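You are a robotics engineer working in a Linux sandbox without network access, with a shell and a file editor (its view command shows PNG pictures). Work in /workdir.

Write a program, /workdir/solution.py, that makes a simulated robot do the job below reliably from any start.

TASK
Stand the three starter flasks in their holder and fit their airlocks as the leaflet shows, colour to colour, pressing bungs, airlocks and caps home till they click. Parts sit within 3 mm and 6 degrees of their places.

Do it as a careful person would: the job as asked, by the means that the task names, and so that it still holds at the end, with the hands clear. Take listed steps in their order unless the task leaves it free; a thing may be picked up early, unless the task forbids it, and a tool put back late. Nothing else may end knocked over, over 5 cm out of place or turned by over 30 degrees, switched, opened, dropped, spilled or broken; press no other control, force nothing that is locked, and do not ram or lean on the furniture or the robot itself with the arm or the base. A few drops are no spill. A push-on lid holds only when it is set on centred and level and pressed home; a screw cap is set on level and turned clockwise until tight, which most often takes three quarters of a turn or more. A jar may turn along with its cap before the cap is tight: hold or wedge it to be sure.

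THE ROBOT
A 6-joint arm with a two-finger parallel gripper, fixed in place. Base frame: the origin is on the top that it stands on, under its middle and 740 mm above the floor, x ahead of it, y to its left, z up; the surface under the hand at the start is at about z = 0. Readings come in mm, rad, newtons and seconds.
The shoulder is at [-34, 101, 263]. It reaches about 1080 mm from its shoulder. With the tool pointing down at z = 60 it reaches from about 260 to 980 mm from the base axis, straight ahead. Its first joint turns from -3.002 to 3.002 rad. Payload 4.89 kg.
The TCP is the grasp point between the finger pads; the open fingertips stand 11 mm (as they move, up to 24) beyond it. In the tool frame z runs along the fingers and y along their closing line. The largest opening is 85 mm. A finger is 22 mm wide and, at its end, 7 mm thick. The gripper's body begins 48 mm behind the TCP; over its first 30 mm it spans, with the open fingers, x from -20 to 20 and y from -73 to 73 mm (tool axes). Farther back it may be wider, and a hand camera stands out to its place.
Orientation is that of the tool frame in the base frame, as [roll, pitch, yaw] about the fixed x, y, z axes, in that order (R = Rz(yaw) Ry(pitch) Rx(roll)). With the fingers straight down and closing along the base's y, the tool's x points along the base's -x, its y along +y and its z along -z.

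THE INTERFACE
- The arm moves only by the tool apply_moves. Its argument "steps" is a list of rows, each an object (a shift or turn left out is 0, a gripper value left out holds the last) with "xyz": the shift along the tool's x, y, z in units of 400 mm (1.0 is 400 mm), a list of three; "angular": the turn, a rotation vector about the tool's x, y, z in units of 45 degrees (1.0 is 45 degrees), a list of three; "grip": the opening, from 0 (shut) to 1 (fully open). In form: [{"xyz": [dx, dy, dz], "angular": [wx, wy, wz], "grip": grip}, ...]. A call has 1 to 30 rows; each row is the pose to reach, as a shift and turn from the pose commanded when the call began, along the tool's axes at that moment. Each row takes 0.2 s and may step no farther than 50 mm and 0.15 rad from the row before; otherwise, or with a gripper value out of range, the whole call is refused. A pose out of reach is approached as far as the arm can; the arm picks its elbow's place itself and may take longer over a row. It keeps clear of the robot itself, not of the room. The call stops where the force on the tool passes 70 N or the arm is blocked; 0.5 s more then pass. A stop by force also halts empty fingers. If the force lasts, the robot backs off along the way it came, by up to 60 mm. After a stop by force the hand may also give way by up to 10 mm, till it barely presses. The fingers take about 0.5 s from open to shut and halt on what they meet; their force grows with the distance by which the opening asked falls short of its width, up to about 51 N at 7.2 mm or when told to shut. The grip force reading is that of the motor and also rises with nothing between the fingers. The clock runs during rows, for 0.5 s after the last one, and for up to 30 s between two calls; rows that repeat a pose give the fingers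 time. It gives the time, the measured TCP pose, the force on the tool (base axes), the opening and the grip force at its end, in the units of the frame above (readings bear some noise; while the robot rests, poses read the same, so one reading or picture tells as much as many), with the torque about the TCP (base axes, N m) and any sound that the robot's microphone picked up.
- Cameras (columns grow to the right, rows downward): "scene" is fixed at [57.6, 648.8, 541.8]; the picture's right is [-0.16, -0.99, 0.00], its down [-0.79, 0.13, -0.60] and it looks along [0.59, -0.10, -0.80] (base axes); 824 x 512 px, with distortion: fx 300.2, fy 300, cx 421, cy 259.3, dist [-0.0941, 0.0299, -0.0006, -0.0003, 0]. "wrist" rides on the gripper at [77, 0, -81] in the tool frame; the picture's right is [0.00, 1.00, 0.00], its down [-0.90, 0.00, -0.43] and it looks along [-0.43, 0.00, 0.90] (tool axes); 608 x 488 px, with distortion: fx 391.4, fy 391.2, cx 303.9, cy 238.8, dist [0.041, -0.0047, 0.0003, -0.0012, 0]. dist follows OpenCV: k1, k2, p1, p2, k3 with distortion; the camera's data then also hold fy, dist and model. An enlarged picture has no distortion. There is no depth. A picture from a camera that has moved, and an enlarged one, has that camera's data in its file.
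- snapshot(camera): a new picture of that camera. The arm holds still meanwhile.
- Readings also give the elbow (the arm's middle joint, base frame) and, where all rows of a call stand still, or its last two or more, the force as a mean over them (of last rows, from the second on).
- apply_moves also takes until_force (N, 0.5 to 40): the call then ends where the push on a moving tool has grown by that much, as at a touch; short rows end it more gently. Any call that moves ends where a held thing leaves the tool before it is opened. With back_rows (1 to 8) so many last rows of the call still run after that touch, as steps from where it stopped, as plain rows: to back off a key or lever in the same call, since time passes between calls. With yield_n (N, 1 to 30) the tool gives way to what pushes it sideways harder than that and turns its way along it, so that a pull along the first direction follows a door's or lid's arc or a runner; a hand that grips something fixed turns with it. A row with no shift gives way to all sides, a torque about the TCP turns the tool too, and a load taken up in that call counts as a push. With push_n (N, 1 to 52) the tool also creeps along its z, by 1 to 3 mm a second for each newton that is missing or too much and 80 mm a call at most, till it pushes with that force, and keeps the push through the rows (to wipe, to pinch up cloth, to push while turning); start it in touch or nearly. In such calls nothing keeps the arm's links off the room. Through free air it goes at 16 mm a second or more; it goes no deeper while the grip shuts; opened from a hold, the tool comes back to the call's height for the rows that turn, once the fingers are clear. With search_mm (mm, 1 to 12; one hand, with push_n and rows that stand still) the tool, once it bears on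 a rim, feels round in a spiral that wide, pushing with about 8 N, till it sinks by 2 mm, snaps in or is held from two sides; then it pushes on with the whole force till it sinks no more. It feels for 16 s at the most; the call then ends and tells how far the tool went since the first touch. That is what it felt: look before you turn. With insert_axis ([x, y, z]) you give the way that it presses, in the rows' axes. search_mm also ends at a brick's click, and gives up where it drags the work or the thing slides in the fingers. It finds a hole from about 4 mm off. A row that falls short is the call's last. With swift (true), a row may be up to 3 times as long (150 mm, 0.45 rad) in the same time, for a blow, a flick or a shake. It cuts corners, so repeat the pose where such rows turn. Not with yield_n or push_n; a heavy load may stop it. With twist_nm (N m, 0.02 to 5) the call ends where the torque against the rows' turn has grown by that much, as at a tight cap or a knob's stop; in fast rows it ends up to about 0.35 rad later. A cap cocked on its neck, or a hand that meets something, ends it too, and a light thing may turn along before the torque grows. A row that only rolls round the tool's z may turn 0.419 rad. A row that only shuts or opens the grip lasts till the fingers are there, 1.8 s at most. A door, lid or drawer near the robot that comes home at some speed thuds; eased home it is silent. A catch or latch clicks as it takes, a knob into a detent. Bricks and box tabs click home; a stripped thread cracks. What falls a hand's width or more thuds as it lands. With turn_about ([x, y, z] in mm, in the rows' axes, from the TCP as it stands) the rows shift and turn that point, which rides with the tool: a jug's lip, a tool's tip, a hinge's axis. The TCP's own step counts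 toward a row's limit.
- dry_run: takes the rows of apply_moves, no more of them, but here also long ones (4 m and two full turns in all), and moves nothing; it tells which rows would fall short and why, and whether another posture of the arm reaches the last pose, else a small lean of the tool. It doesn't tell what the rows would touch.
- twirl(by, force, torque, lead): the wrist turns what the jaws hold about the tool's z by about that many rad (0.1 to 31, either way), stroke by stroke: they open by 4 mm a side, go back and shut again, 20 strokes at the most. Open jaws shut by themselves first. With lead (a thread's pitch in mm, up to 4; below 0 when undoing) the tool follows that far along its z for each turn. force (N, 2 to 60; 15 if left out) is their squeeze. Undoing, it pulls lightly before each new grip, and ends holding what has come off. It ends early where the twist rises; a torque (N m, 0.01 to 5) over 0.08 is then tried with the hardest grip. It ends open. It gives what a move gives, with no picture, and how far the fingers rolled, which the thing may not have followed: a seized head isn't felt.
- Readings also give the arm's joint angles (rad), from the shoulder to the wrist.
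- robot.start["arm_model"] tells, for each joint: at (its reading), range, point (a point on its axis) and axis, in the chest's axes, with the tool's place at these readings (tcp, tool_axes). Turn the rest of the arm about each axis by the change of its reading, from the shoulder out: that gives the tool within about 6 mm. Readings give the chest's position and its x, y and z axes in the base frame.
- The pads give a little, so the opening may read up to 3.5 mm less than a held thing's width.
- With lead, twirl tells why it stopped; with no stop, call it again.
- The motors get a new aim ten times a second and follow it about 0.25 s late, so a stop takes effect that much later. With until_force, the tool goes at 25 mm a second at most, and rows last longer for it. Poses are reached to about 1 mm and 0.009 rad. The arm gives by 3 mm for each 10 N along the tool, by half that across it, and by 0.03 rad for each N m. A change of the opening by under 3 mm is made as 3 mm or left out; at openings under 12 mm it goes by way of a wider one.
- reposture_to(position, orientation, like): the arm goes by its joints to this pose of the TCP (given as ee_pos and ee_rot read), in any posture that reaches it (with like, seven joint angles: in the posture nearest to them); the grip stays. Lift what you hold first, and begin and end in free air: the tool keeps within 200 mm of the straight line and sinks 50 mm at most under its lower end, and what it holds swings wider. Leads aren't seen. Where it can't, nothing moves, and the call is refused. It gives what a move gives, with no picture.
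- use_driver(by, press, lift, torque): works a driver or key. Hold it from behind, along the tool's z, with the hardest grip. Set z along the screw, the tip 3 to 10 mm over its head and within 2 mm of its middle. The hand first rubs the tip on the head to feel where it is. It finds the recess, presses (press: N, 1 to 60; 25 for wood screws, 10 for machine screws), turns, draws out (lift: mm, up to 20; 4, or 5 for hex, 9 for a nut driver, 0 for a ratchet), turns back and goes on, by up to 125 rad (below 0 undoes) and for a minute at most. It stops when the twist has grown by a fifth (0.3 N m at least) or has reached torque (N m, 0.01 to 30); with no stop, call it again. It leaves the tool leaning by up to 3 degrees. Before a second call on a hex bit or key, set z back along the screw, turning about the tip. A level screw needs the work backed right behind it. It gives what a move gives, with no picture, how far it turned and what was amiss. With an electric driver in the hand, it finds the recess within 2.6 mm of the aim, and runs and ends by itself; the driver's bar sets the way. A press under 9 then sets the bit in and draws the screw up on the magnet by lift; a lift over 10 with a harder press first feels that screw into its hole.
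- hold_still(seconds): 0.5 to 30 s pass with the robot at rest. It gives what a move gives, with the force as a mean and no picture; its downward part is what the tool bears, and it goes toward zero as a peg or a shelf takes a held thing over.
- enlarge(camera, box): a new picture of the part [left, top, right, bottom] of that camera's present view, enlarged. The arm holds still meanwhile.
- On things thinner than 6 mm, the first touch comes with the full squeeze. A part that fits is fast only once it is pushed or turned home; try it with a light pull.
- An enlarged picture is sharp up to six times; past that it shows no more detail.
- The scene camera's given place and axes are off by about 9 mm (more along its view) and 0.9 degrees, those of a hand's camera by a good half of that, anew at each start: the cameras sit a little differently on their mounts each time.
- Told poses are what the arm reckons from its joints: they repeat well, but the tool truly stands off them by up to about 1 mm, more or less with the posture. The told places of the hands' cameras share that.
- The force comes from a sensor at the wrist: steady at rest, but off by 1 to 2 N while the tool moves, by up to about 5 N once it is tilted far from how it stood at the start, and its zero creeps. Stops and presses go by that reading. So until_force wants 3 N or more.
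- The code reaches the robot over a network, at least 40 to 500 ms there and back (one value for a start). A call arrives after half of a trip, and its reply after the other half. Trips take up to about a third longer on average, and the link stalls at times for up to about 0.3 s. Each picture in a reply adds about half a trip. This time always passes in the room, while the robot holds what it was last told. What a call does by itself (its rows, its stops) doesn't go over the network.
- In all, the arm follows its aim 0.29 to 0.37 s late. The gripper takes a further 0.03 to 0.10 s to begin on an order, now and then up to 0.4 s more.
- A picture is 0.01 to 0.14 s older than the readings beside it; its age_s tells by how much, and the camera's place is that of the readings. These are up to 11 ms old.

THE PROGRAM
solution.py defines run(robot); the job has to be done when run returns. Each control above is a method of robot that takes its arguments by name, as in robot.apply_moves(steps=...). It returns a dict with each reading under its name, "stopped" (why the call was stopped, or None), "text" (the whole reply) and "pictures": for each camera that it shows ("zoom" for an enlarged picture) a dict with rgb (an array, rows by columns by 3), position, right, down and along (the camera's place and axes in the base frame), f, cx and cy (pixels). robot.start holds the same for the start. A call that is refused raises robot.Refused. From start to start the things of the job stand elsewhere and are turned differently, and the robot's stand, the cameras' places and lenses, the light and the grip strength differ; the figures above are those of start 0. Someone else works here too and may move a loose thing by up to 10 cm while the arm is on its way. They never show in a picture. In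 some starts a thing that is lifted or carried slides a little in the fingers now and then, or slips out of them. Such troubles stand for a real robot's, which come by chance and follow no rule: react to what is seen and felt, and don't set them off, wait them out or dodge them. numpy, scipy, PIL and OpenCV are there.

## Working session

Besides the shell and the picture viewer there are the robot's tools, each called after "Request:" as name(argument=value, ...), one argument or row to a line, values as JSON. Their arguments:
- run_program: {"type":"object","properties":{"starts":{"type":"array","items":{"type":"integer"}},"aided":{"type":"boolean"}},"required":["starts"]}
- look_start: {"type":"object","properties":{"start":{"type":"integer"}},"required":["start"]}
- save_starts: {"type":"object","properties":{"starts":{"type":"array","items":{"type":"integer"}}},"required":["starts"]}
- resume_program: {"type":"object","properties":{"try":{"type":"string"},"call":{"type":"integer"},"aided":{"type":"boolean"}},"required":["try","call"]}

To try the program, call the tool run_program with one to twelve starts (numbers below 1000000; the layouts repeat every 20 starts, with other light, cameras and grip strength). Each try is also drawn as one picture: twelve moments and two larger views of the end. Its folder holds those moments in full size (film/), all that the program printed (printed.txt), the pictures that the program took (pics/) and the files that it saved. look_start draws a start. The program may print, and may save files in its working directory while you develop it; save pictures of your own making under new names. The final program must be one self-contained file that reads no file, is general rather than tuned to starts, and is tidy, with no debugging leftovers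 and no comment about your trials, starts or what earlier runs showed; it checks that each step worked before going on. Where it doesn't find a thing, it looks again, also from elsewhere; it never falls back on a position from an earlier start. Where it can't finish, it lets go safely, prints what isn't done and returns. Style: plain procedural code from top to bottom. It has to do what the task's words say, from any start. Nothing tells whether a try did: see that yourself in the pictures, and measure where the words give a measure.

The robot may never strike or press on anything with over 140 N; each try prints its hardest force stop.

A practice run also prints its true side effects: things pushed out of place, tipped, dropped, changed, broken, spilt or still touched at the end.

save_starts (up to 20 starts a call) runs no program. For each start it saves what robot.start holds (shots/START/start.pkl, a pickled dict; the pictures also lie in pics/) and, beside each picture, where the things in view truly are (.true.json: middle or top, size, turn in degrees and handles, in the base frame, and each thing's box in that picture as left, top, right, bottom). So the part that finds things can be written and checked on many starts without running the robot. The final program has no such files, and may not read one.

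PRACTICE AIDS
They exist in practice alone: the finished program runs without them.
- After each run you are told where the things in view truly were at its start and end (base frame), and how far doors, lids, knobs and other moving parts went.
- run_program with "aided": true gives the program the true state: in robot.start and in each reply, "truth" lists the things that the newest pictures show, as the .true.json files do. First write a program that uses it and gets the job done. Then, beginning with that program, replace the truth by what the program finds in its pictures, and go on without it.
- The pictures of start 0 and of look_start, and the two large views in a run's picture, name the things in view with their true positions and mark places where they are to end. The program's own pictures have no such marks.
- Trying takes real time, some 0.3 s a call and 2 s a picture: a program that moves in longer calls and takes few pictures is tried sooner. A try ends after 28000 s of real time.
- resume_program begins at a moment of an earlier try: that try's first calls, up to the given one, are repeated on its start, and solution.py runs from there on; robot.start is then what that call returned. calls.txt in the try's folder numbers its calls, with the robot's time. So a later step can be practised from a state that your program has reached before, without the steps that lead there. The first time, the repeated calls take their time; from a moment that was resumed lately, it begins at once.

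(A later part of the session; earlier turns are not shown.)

View /workdir/runs/090_start2010/film.png

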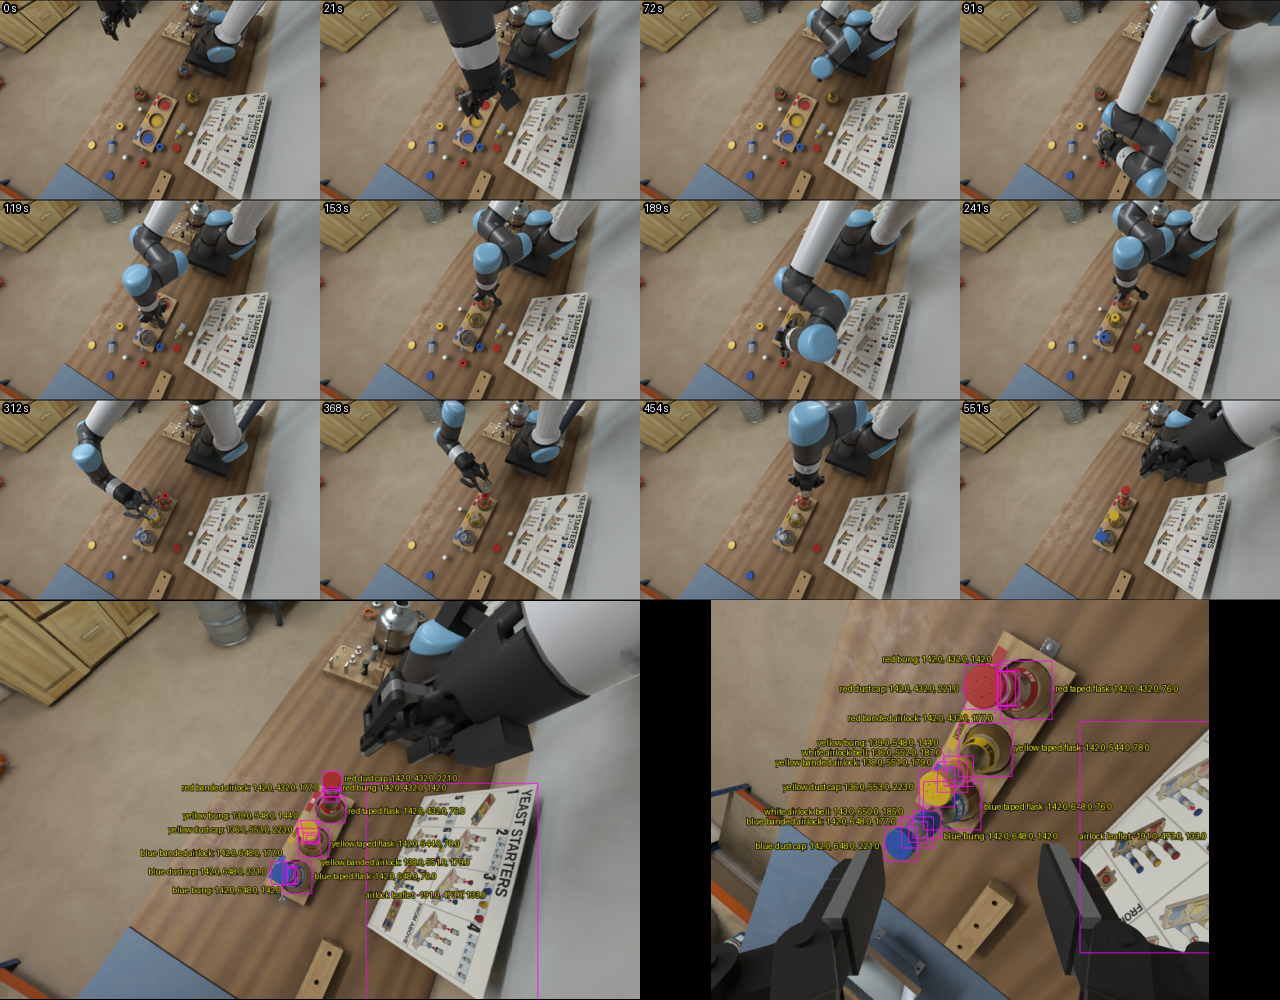

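```bash
cd /workdir && ls runs/090_start2010 runs/090_start2010/film && ls runs/090_start2010/pics | wc -l && cat dev/p5_job.py
```

```text
runs/090_start2010:
calls.txt
film
film.png
pics
printed.txt
solution.py

runs/090_start2010/film:
00_0s.png
01_21s.png
02_72s.png
03_91s.png
04_119s.png
05_153s.png
06_189s.png
07_241s.png
08_312s.png
09_368s.png
10_454s.png
11_551s.png
126


# ---------------------------------------------------------------- looking about

# Places on the bench, in the holder's axes, whose views together cover it.
BENCH_VIEWS = ((-240, -130), (30, -140), (300, -130), (300, 210), (30, 130), (-240, 210))
SEEN = 0.3  # the least likeness of a part that is where it is thought to be


def view(target, distance, earlier=(), along=None):
    """A list with a picture of a place, taken from another side than the earlier ones; empty if there is no way."""
    sides = [unit(camera(pic)[0] - target) for pic in earlier]
    for nearness in (1, 0.8):
        try:
            travel(*viewpoint(target, nearness * distance, sides, along))
        except Trouble:
            continue
        return [take_picture()]
    return []


def view_bench(earlier=()):
    places = [to_world(S.holder, (x, y, 0)) for x, y in BENCH_VIEWS]
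    pics = []
    while places:
        nearest = int(np.argmin([np.linalg.norm(place - S.p) for place in places]))
        pics += view(places.pop(nearest), 480, earlier)
    return pics


def locate_holder():
    """Find the holder from afar, with either camera and from ever higher up, and then from close by."""
    for attempt in range(6):
        name = ("scene", "wrist")[attempt % 2]
        slide(np.r_[S.p[:2], max(S.p[2], 360 + 20 * attempt)], step=ROW_MM)
        far = classify(prepare(S.robot.snapshot(camera=name)["pictures"][name], name == "wrist"), S.cast)
        fit, S.holder = find_holder([far])
        if fit > 0.1:
            adjust([far], [on_table(S.holder)], (4, 3, 2))
            close = view(S.holder["o"], 480)
            fit, S.holder = find_holder(close or [far], cell=5.0)
            if fit > 0.25:
                adjust(close or [far], [on_table(S.holder, 20)], (14, 8, 4) if close else (4, 3, 2))
                return close
    raise Trouble("the holder was not found")


def calibrate_camera(pics):
    """Find how the camera sits on the hand from views of the holder; begin anew from other guesses while few edges fit."""
    first, fits = dict(S.holder), []
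    for attempt in range(10):
        S.mount = S.random.normal(size=6) * MOUNT_DOUBT * (attempt > 0)
        S.holder.update(first)
        fitting = adjust(pics, [on_table(S.holder)], (22, 14, 8, 6, 3, 2), calibrate=True)[0]
        fits.append((fitting, S.mount, dict(S.holder)))
        if fitting > 180 * len(pics):
            break
    _, S.mount, S.holder = max(fits, key=lambda fit: fit[0])
    S.mount_slack = 2.0


def survey():
    """Find the holder, the parts and the fixtures, and how the camera sits on the hand."""
    close = locate_holder()
    S.doubt = 15.0
    wide = view_bench()
    for _ in range(2):
        close += view(S.holder["o"], 340, close)
    pics = wide + close
    if len(pics) < 2:
        raise Trouble("the arm could not look over the bench")
    table = top_view(pics, [chroma(pic) for pic in pics], to_world(S.holder, grid_of((-380, -300), (400, 180), 0, 10.0)))
    S.cast = np.median(table.reshape(-1, 2), 0) - TABLE_CHROMA
    for pic in pics:
        classify(pic, S.cast)
    calibrate_camera(pics)
    find_fixtures(pics)
    S.parts = [dict(new_thing(kind, colour, S.holder["o"], np.eye(3)), state="lost", failures=0, moves=0)
               for kind in ("flask", "bung", "cap", "airlock", "bell") for colour in COLOURS]
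    found = [part for part in S.parts if find_part(pics, part)]
    adjust(pics, [on_table(S.holder)] + [at_rest(part) for part in found], (4, 3, 2), calibrate=True)
    if len(found) < len(S.parts):
        pics += view_bench(wide)
        for part in S.parts:
            if part["state"] == "lost":
                find_part(pics, part)
    S.keep_out, S.doubt = BENCH_GEAR, 0.0


def look_along(part):
    """See which way round a bell or a cap is, from one of its ends."""
    if part["kind"] in ("bell", "cap"):
        for pic in view(middle_of(part), 280, along=axis_of(part)):
            adjust([pic], [at_rest(part)], (10, 5, 3, 2))
            tell_ends(pic, part)


def search(part, fallen=True):
    """Look for a part round the place where it was, on its seat if it was over that, and then all over the bench."""
    last, part["state"] = middle_of(part), "lost"
    pics = []
    for distance in (400, 340, 440):
        pics += view(last * (1, 1, 0), distance, pics)
        if len(pics) > 1 and find_part(pics, part, last, fallen):
            break
    else:
        over_seat = np.linalg.norm(to_local(seat_of(part), last)[:2]) < 50
        if not (over_seat and find_on_seat(part) or find_part(view_bench(pics) + pics, part, None, True)):
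            raise Trouble("it was not found")
    look_along(part)


def shows_bell(pics, seat):
    """Whether the white top of a bell shows inside an airlock; it stands out most in blue light."""
    light = [[sample(pic["rgb"], project(pic, to_world(seat, circle(r, length_of(seat), 24)))[None])[..., 2] for pic in pics]
             for r in (7.5, 15)]
    return np.median(light[0]) > 1.19 * np.median(light[1])


def find_on_seat(part):
    """See whether a part has dropped onto its own seat."""
    if part["kind"] == "flask" or part_named(STEPS[STEPS.index(part["kind"]) - 1], part["colour"])["state"] != "fitted":
        return False
    seat = seat_of(part)
    pics = view(on_axis(seat, length_of(seat)), 240)
    if part["kind"] == "bell":
        part.update(seat, state="fitted" if pics and shows_bell(pics, seat) else "lost")
    elif pics:
        pics += view(middle_of(seat), 240, pics)
        part.update(seat, o=on_axis(seat, ENTRY[part["kind"]] / 2), state="seated")
        adjust(pics, [freedom([part], part["o"], seat["R"], (1, 1, 6), (0.05, 0.05, 0))], (16, 8, 4, 2))
        if weigh(*likeness(pics, part)) < SEEN:
            part["state"] = "lost"
    return part["state"] != "lost"


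def look_again(part, sightings=1):
    """See in a new picture whether a loose part is still where it was seen, and else find it anew.

    The more often it was seen there, the less likeness it takes to believe that."""
    pics, before = [take_picture()], dict(part)

    def has_stayed():
        return all(np.linalg.norm(on_axis(part, h) - on_axis(before, h)) < 5 for h in (0, length_of(part)))

    adjust(pics, [at_rest(part)], (12, 6, 3, 2))
    if weigh(*likeness(pics, part)) < SEEN - 0.12 * sightings * has_stayed():
        part.update(before)
        fallen = part["kind"] != "airlock" and not is_upright(part)
        if fallen or not find_part(pics, part, middle_of(part)):
            search(part, fallen)
            return False
    if has_stayed():
        tell_ends(pics[0], part)
    return has_stayed()


def measure_column(pics, colour, lean=0.003):
    parts = column(colour)
    adjust(pics, [freedom(parts, parts[0]["o"], np.eye(3), (0.7, 0.7, 0.2), (lean, lean, 0))], (8, 4, 2, 2))


def look_at_load(part, goal):
    """Measure in one picture how the held part sits in the fingers and where the things stand that it goes into.

    That it has slid down or swung between the fingers is believed only where this fits the picture clearly better."""
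    pics, start, grip = [take_picture()], dict(part), on_axis(part, S.grasp["height"])
    down_the_neck = part["kind"] == "flask" and unit(camera(pics[0])[0] - grip) @ axis_of(part) > 0.9  # shows no height
    slid, swung = 0 if down_the_neck else 0.92, 0.95 if S.grasp["tries"] > 1 else 0.77
    fits = []
    for drop, swing, belief in ((0, 0, 1), (5, 0, slid), (10, 0, slid), (2, 0.14, swung), (2, -0.14, swung)):
        pivot, twist, shift = grip - drop * UP, turn(swing * S.R[:, 1]), 3 if drop else 1.5
        part.update(o=pivot + twist @ (start["o"] - grip), R=twist @ start["R"])
        group = freedom([part], pivot, S.R, (shift, 0.5, shift), (0.005, 0.06 if swing else 0.005, 0.005))
        fits.append((belief * (adjust(pics, [group], (12, 6, 3, 2))[0] + 20), dict(part)))
    part.update(max(fits, key=lambda fit: fit[0])[1])
    S.grasp.update(o=(part["o"] - S.p) @ S.R, R=S.R.T @ part["R"])
    if goal["state"] == "fitted" and part["kind"] != "flask":
        measure_column(pics, part["colour"])


# ---------------------------------------------------------------- handling

GIVE = np.array([0.2, 0.2, 0.4])  # mm for each N, along the tool's axes
ENTRY = {"flask": 16.0, "bung": 20.0, "airlock": 28.0, "bell": 60.0, "cap": 9.0}  # how far a part goes into or over its seat
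PLAY = {"bung": 2.0, "airlock": 1.1, "cap": 0.9}  # how far off its seat a part still finds its way
PRESS = 62.0  # the hardest push for a click


def fills_hand(grasp):
    return max(grasp["width"] - 12, 4) < S.width < grasp["width"] + 5


def check_hold():
    if not fills_hand(S.grasp):
        raise Trouble("it slipped from the fingers")


def back_off():
    """Leave the close quarters that the hand has gone into."""
    way, S.way_out = S.way_out, None
    if way is not None:
        slide(S.aim_p + way, step=17)


def pick_up(part, goals):
    """Take a part in a grasp that suits one of the goals; gives that goal."""
    for sightings in range(1, 7):
        plan = plan_move(part, goals)
        if plan is None:
            raise Trouble("there is no room to take it")
        grasp, pick, goal = plan
        p, R = hand_pose(part, grasp, pick["spin"])
        S.opening = pick["opening"]
        travel(p + pick["away"], R)
        if look_again(part, sightings):
            break
    else:
        raise Trouble("it is not where it was seen")
    p, R = hand_pose(part, grasp, pick["spin"])
    steer(p + 0.5 * pick["away"], R, step=18)
    S.way_out = pick["away"]
    if not steer(p, R, until_force=8):
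        raise Trouble("the fingers met something")
    set_opening(0)
    if not fills_hand(grasp):
        set_opening(pick["opening"])
        raise Trouble("the fingers did not take it")
    shift, twist = (p - S.p) @ S.R * (1, 0, 1), turn(turn_vector(S.R.T @ R) * (0, 1, 0))  # the pads set the rest right
    S.grasp = dict(grasp, o=twist @ grasp["o"] + shift, R=twist @ grasp["R"], tries=0, origin=dict(part))
    S.held, S.way_out, part["state"] = part, HOVER * pick["out"], "held"
    back_off()
    check_hold()
    return goal


def bring(pose, *heights, **options):
    """Take the held part straight to one height over a pose after the other, with the least turn of the hand."""
    R = align(axis_of(S.held), axis_of(pose)) @ S.R
    out = axis_of(pose) if pose["state"] == "fitted" else UP
    poses = [(S.aim_p, S.aim_R)]
    for height in heights:
        p = pose["o"] + height * out - R @ S.grasp["o"]
        poses += straight(*poses[-1], p + S.aim_p - S.p, R @ S.R.T @ S.aim_R, 20)
    return send(poses[1:], **options)


def carry(part, goal):
    """Bring the held part over its goal, true to it by sight; gives the pose at which to let go, and the way off."""
    S.grasp["tries"] += 1
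    for _ in range(4 if goal["state"] == "fitted" else 1):
        pose = release_pose(S.grasp, seat_of(part) if goal["state"] == "fitted" else goal)
        place = plan_reach(part, pose, S.grasp)
        if place is None:
            raise Trouble("there is no room to put it down")
        p, R = hand_pose(pose, S.grasp, place["spin"])
        travel(p + HOVER * place["out"], R)
        check_hold()
        before = part["o"]
        look_at_load(part, goal)
        if np.linalg.norm(part["o"] - before) < 5:
            break
    S.way_out = HOVER * place["out"]
    return release_pose(S.grasp, seat_of(part) if goal["state"] == "fitted" else goal), place


def height_over(pose):
    return (S.held["o"] - pose["o"]) @ axis_of(pose)


def press(axis, rest):
    """Press along an axis, harder step by step and with no force across it, till it clicks."""
    for force in np.linspace(0, PRESS, 9)[1:]:
        if S.clicked or not slide(S.aim_p + S.R @ (GIVE * ((S.force - rest - force * axis) @ S.R))):
            break


def feel_in(part, seat):
    """Lower the held part into its seat. Where it meets the rim, try the likeliest spot that is left."""
    entry, play = ENTRY[part["kind"]], PLAY[part["kind"]]
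    grid = grid_of((-8, -4), (8.1, 4.1), 0, 1 / 3).reshape(-1, 3)
    chances = np.exp(-np.linalg.norm(grid / (1.5, 0.8, 1), axis=1))  # the fingers hold it truest along their closing line
    nearby = np.exp(-(np.linalg.norm(grid[:, None] - grid, axis=-1) / play) ** 4)
    spots = seat["o"] + grid[:, :2] @ [np.cross(S.R[:, 1], axis_of(seat)), S.R[:, 1]]
    for _ in range(12):
        spot = dict(seat, o=spots[np.argmax(nearby @ chances)])
        bring(spot, height_over(seat) + 1.5, height_over(seat) + 1, -6, until_force=5)
        check_hold()
        if S.clicked or height_over(seat) < entry - 4:
            return
        if height_over(seat) > entry + 6:
            break
        chances *= 1 - 0.9 * nearby[np.linalg.norm(spots - part["o"], axis=1).argmin()]
    raise Trouble("it did not go in")


def settle(seat):
    """A flask has sixteen flats and sinks deepest at one turn for each: set it down at several turns to find that.

    Where it has to lean, its foot is swung to the pocket's wall on the low side as it goes down."""
    axis, pivot, p, R = axis_of(seat), S.held["o"], S.aim_p, S.aim_R
    swing = turn(0.35 * np.cross(axis, UP))

    def height_at(spin, deepest):
        twist = turn(spin * axis)
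        turned, lifted = pivot + twist @ (p - pivot), S.aim_p + (p - S.aim_p) @ axis * axis
        send([(lifted, S.aim_R)] * 2 + straight(lifted, S.aim_R, turned, twist @ R, 20)
             + [(turned - depth * axis, twist @ R) for depth in (0, 7, 12)]
             + [(turned - depth * axis, swing @ twist @ R) for depth in (13, 15, 18, deepest, deepest)])
        check_hold()
        return height_over(seat)

    for sweep in range(3):
        spins, heights = (np.array([-3, -1, 1, 3]) + sweep % 2) * np.pi / 64, []
        for spin in spins:
            heights.append(height_at(spin, 19))
            if axis[2] > 0.999 and len(heights) > 1 and max(heights[-2:]) < min(heights[-2:] + [1]) + 0.4:
                return  # twice it came down equally far: it stands on the pocket's floor
        for spin in (np.angle(-np.array(heights) @ np.exp(16j * spins)) / 16, spins[np.argmin(heights)]):
            if height_at(spin, 21) < min(heights) + 0.5:
                return


def hang_bell(part, pose):
    """Lower a bell into its airlock and true it up there: it lands without a hop only if it falls square.

    The hand turns in coarse steps, so it is rocked a little till it comes to rest true."""
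    if not (bring(seat_of(part), ENTRY["bell"] + 4, 40, until_force=4) and bring(pose, 3, until_force=4)):
        return
    for attempt in range(30):
        error = np.cross(axis_of(part), axis_of(pose))
        if np.linalg.norm(error) < 0.0012 + 0.0001 * attempt:
            break
        R = turn(error / (1.5 + attempt / 2)) @ S.aim_R
        send([(S.aim_p, turn(0.03 * unit(S.random.normal(size=3))) @ R), (S.aim_p, R)])
    slide(S.aim_p + pose["o"] - part["o"], until_force=4)


def lower():
    """Lower the held part plumb till it touches."""
    slide(S.aim_p - (to_world(S.held, skin(S.held))[:, 2].min() + 8) * UP, step=17, until_force=4)


def let_go(place):
    """Open the fingers and draw back."""
    S.held["state"] = "loose"
    S.held = S.grasp = None
    set_opening(place["opening"])
    S.way_out = place["away"]
    back_off()


def check_column(part):
    """See that a part stands where it belongs, on a flask that stands in its pocket."""
    kind, part["state"] = part["kind"], "fitted"
    pics, expected = [take_picture()], middle_of(part)
    measure_column(pics, part["colour"], {"flask": 0.008, "bung": 0.02}.get(kind, 0.003))
    if kind == "flask" and np.linalg.norm(middle_of(part) - expected) > min(3 + part["failures"], 6):
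        part["state"] = "loose"
        raise Trouble("it does not stand well in its pocket")
    if not (shows_bell(pics, part) if kind == "bell" else colour_shown(pics[0], part) > 0.2):
        part["state"] = "loose"
        raise Trouble("it is not to be seen in its place")


def fit(part):
    """Take a part to its seat, press it home and check it."""
    kind = part["kind"]
    if S.held is None:
        pick_up(part, [seat_of(part)])
    seat, place = carry(part, seat_of(part))
    bring(seat_of(part), ENTRY[kind] + 5)
    rest, S.clicked = S.force, False
    if kind == "bell":
        hang_bell(part, seat)
    elif kind == "flask":
        if not bring(seat, ENTRY[kind] + 4, ENTRY[kind] - 5, until_force=8):
            raise Trouble("it did not go in")
        bring(seat, ENTRY[kind])
        settle(seat)
    else:
        feel_in(part, seat)
        press(axis_of(seat), rest)
    if kind != "bell":
        slide(S.p)  # ease off without dragging it aside
    check_hold()
    if kind == "bell" and height_over(seat) > 4:
        raise Trouble("it did not go in")
    let_go(place)
    part.update(seat_of(part), state="seated")
    if kind in ("flask", "bell") or S.clicked:
        check_column(part)


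def press_down(part):
    """Press a part that rests on its seat home with the fingertips."""
    seat = seat_of(part)
    pushes = grasps_for(part, [(HOLDS[part["kind"]][0][0], length_of(part), 0, (0, 12, 24, 36, 48), 0)])
    ways = [(push, way) for push in pushes if (way := plan_reach(part, seat, push))]
    if not ways:
        raise Trouble("there is no room to press it")
    push, way = min(ways, key=lambda pair: pair[0]["cost"] + pair[1]["cost"])
    p, R = hand_pose(seat, push, way["spin"])
    S.opening = 25.0
    travel(p + HOVER * axis_of(seat), R)
    rest, S.clicked, S.way_out = S.force, False, way["away"]
    steer(p - 5 * axis_of(seat), R, until_force=5)
    press(axis_of(seat), rest)
    slide(S.p + 6 * axis_of(seat))
    back_off()
    if not S.clicked:
        raise Trouble("it did not click")
    part.update(seat)
    check_column(part)


def move_aside(part):
    """Put a part down on a free spot of the table, or else back where it was taken from."""
    spots = free_spots(part)
    if S.held is None:
        spots = [pick_up(part, spots)]
    ways = [(spot, dict(spot, o=spot["o"] + lift * UP)) for lift in (0, 10) for spot in spots + [S.grasp["origin"]]]
    spot, over = next((way for way in ways if plan_reach(part, way[1], S.grasp)), ways[0])
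    _, place = carry(part, over)
    if angle_between(axis_of(part), axis_of(spot)) < 0.15:  # the hand has no room to follow a wider swing
        bring(spot, 26)
    lower()
    check_hold()
    let_go(place)
    part.update(spot, failures=part["failures"], moves=part["moves"] + 1)
    look_again(part)
    look_along(part)


def make_room(part):
    """Move a part aside if that is easy, and else the nearest loose one that can be taken."""
    part["failures"] += 1
    gaps = [(distance_to(part, to_world(other, skin(other))).min(), other) for other in S.parts
            if other["state"] == "loose" and other is not part and other["moves"] < 2]
    neighbours = [(other, np.inf) for gap, other in sorted(gaps, key=lambda pair: pair[0]) if gap < 70]
    for other, most in [(part, 140)] + neighbours + [(part, np.inf)]:
        if plan_move(other, free_spots(other), most) is not None:
            return move_aside(other)
    raise Trouble("there is no room to take it")


def recover(part):
    """After a step has failed, get the hand clear; a part that it doesn't hold has to be looked for anew."""
    if S.held is not None and not fills_hand(S.grasp):
        part, S.held, S.grasp = S.held, None, None
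        S.way_out = 40 * UP
    back_off()
    if S.held is None and part["state"] not in ("seated", "fitted"):
        part["state"] = "lost"


# ---------------------------------------------------------------- the job

TRIES = 10
FAULTS = (Trouble, ValueError, cv2.error)  # a measurement can also fail for want of anything to measure


def begin(robot):
    S.robot, S.held, S.grasp, S.way_out, S.clicked, S.opening = robot, None, None, None, False, 85.0
    S.fixtures, S.parts, S.faces = [], [], {}
    S.keep_out, S.doubt = BENCH_GEAR + UNSEEN, 35.0  # the doubt about where the wall is
    S.mount, S.mount_slack, S.cast = np.zeros(6), 7.0, np.zeros(2)
    S.random = np.random.default_rng(0)
    note(robot.start)
    S.aim_p, S.aim_R = S.p, S.R
    wrist = robot.start["pictures"]["wrist"]
    S.camera_place = (np.array(wrist["position"]) - S.p) @ S.R
    S.camera_axes = turn(turn_vector(np.array([wrist["right"], wrist["down"], wrist["along"]]) @ S.R))


def given_up(part):
    """Whether this part, or one that goes under it, has failed too often."""
    return any(other["colour"] == part["colour"] and other["state"] != "fitted" and other["failures"] >= TRIES
               and STEPS.index(other["kind"]) <= STEPS.index(part["kind"]) for other in S.parts)


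def next_part():
    """The part to fit next: of the first step that isn't done, the one whose seat is farthest off."""
    for kind in STEPS:
        waiting = [part for part in S.parts if part["kind"] == kind and part["state"] != "fitted" and not given_up(part)]
        if waiting:
            return max(waiting, key=lambda part: (part["state"] in ("held", "seated"), np.linalg.norm(seat_of(part)["o"][:2])))
    return None


def work():
    """Fit one part after the other, and deal with whatever comes between."""
    for _ in range(100):
        part = next_part()
        if part is None and S.held is None or S.held is not None and S.held["failures"] > TRIES + 2:
            return
        lost = [other for other in S.parts if other["state"] == "lost" and not given_up(other)]
        blocking = [other for other in S.parts if other["state"] == "loose" and other["failures"] < TRIES
                    and is_in_the_way(other)]
        if S.held is not None:
            again = S.held is part and not blocking and S.grasp["tries"] < 3 and S.grasp["firm"]
            part, action = S.held, fit if again else move_aside
        elif lost:
            part, action = lost[0], search
        elif part["state"] == "seated":
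            action = press_down
        elif blocking:
            part, action = blocking[0], make_room
        else:
            plan = plan_move(part, [seat_of(part)], np.inf if part["failures"] else 200)
            action = make_room if plan is None or part["failures"] % 5 == 4 else fit
        try:
            action(part)
        except FAULTS as trouble:
            print(f"{name_of(part)}: {trouble}")
            part["failures"] += 1
            recover(part)


def finish():
    """Set down whatever is still held, take the hand clear and look the work over."""
    if S.held is not None:
        lower()
        let_go({"opening": 70, "away": -STAND_OFF * S.R[:, 2]})
    pics = view(on_axis(S.holder, 150), 430)
    if not pics:
        slide(S.aim_p + 100 * UP)
    for colour in COLOURS:
        if pics and column(colour):
            measure_column(pics, colour)
            top = max(column(colour), key=lambda part: part["o"][2])
            if colour_shown(pics[0], top) < 0.2:
                top["state"] = "lost"


def run(robot):
    begin(robot)
    try:
        survey()
        work()
    except FAULTS as trouble:
        print(f"Stopped: {trouble}.")
    if S.parts:
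        finish()
    left = [f"{colour} {kind}" for kind in STEPS for colour in COLOURS
            if not S.parts or part_named(kind, colour)["state"] != "fitted"]
    print("Not done: " + ", ".join(left) if left else "All three flasks stand in the holder with their airlocks fitted.")
```

```bash
cd /workdir && cp solution.py tmp/final_090.py && for s in 2010 2011; do ls runs/090_start$s/pics | grep png | tail -16 | tr '\n' ' '; echo; done; python - <<'E'
import glob
from PIL import Image
rows=[]
for s in (2010,2011):
    f=sorted(glob.glob(f'/workdir/runs/090_start{s}/pics/*wrist.png'))[-10:]
    rows.append(f)
W,H=304,244
im=Image.new('RGB',(W*5,H*4))
for r,f in enumerate(rows):
    for i,p in enumerate(f):
        im.paste(Image.open(p).resize((W,H)),((i%5)*W,(2*r+i//5)*H))
im.save('/workdir/tmp/a.png')
E
```

```text
251_wrist.png 258_wrist.png 272_wrist.png 274_wrist.png 280_wrist.png 297_wrist.png 299_wrist.png 306_wrist.png 312_wrist.png 314_wrist.png 321_wrist.png 332_wrist.png 334_wrist.png 341_wrist.png 350_wrist.png 352_wrist.png 
265_wrist.png 272_wrist.png 281_wrist.png 283_wrist.png 290_wrist.png 297_wrist.png 299_wrist.png 305_wrist.png 315_wrist.png 317_wrist.png 323_wrist.png 333_wrist.png 335_wrist.png 341_wrist.png 351_wrist.png 353_wrist.png 
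```

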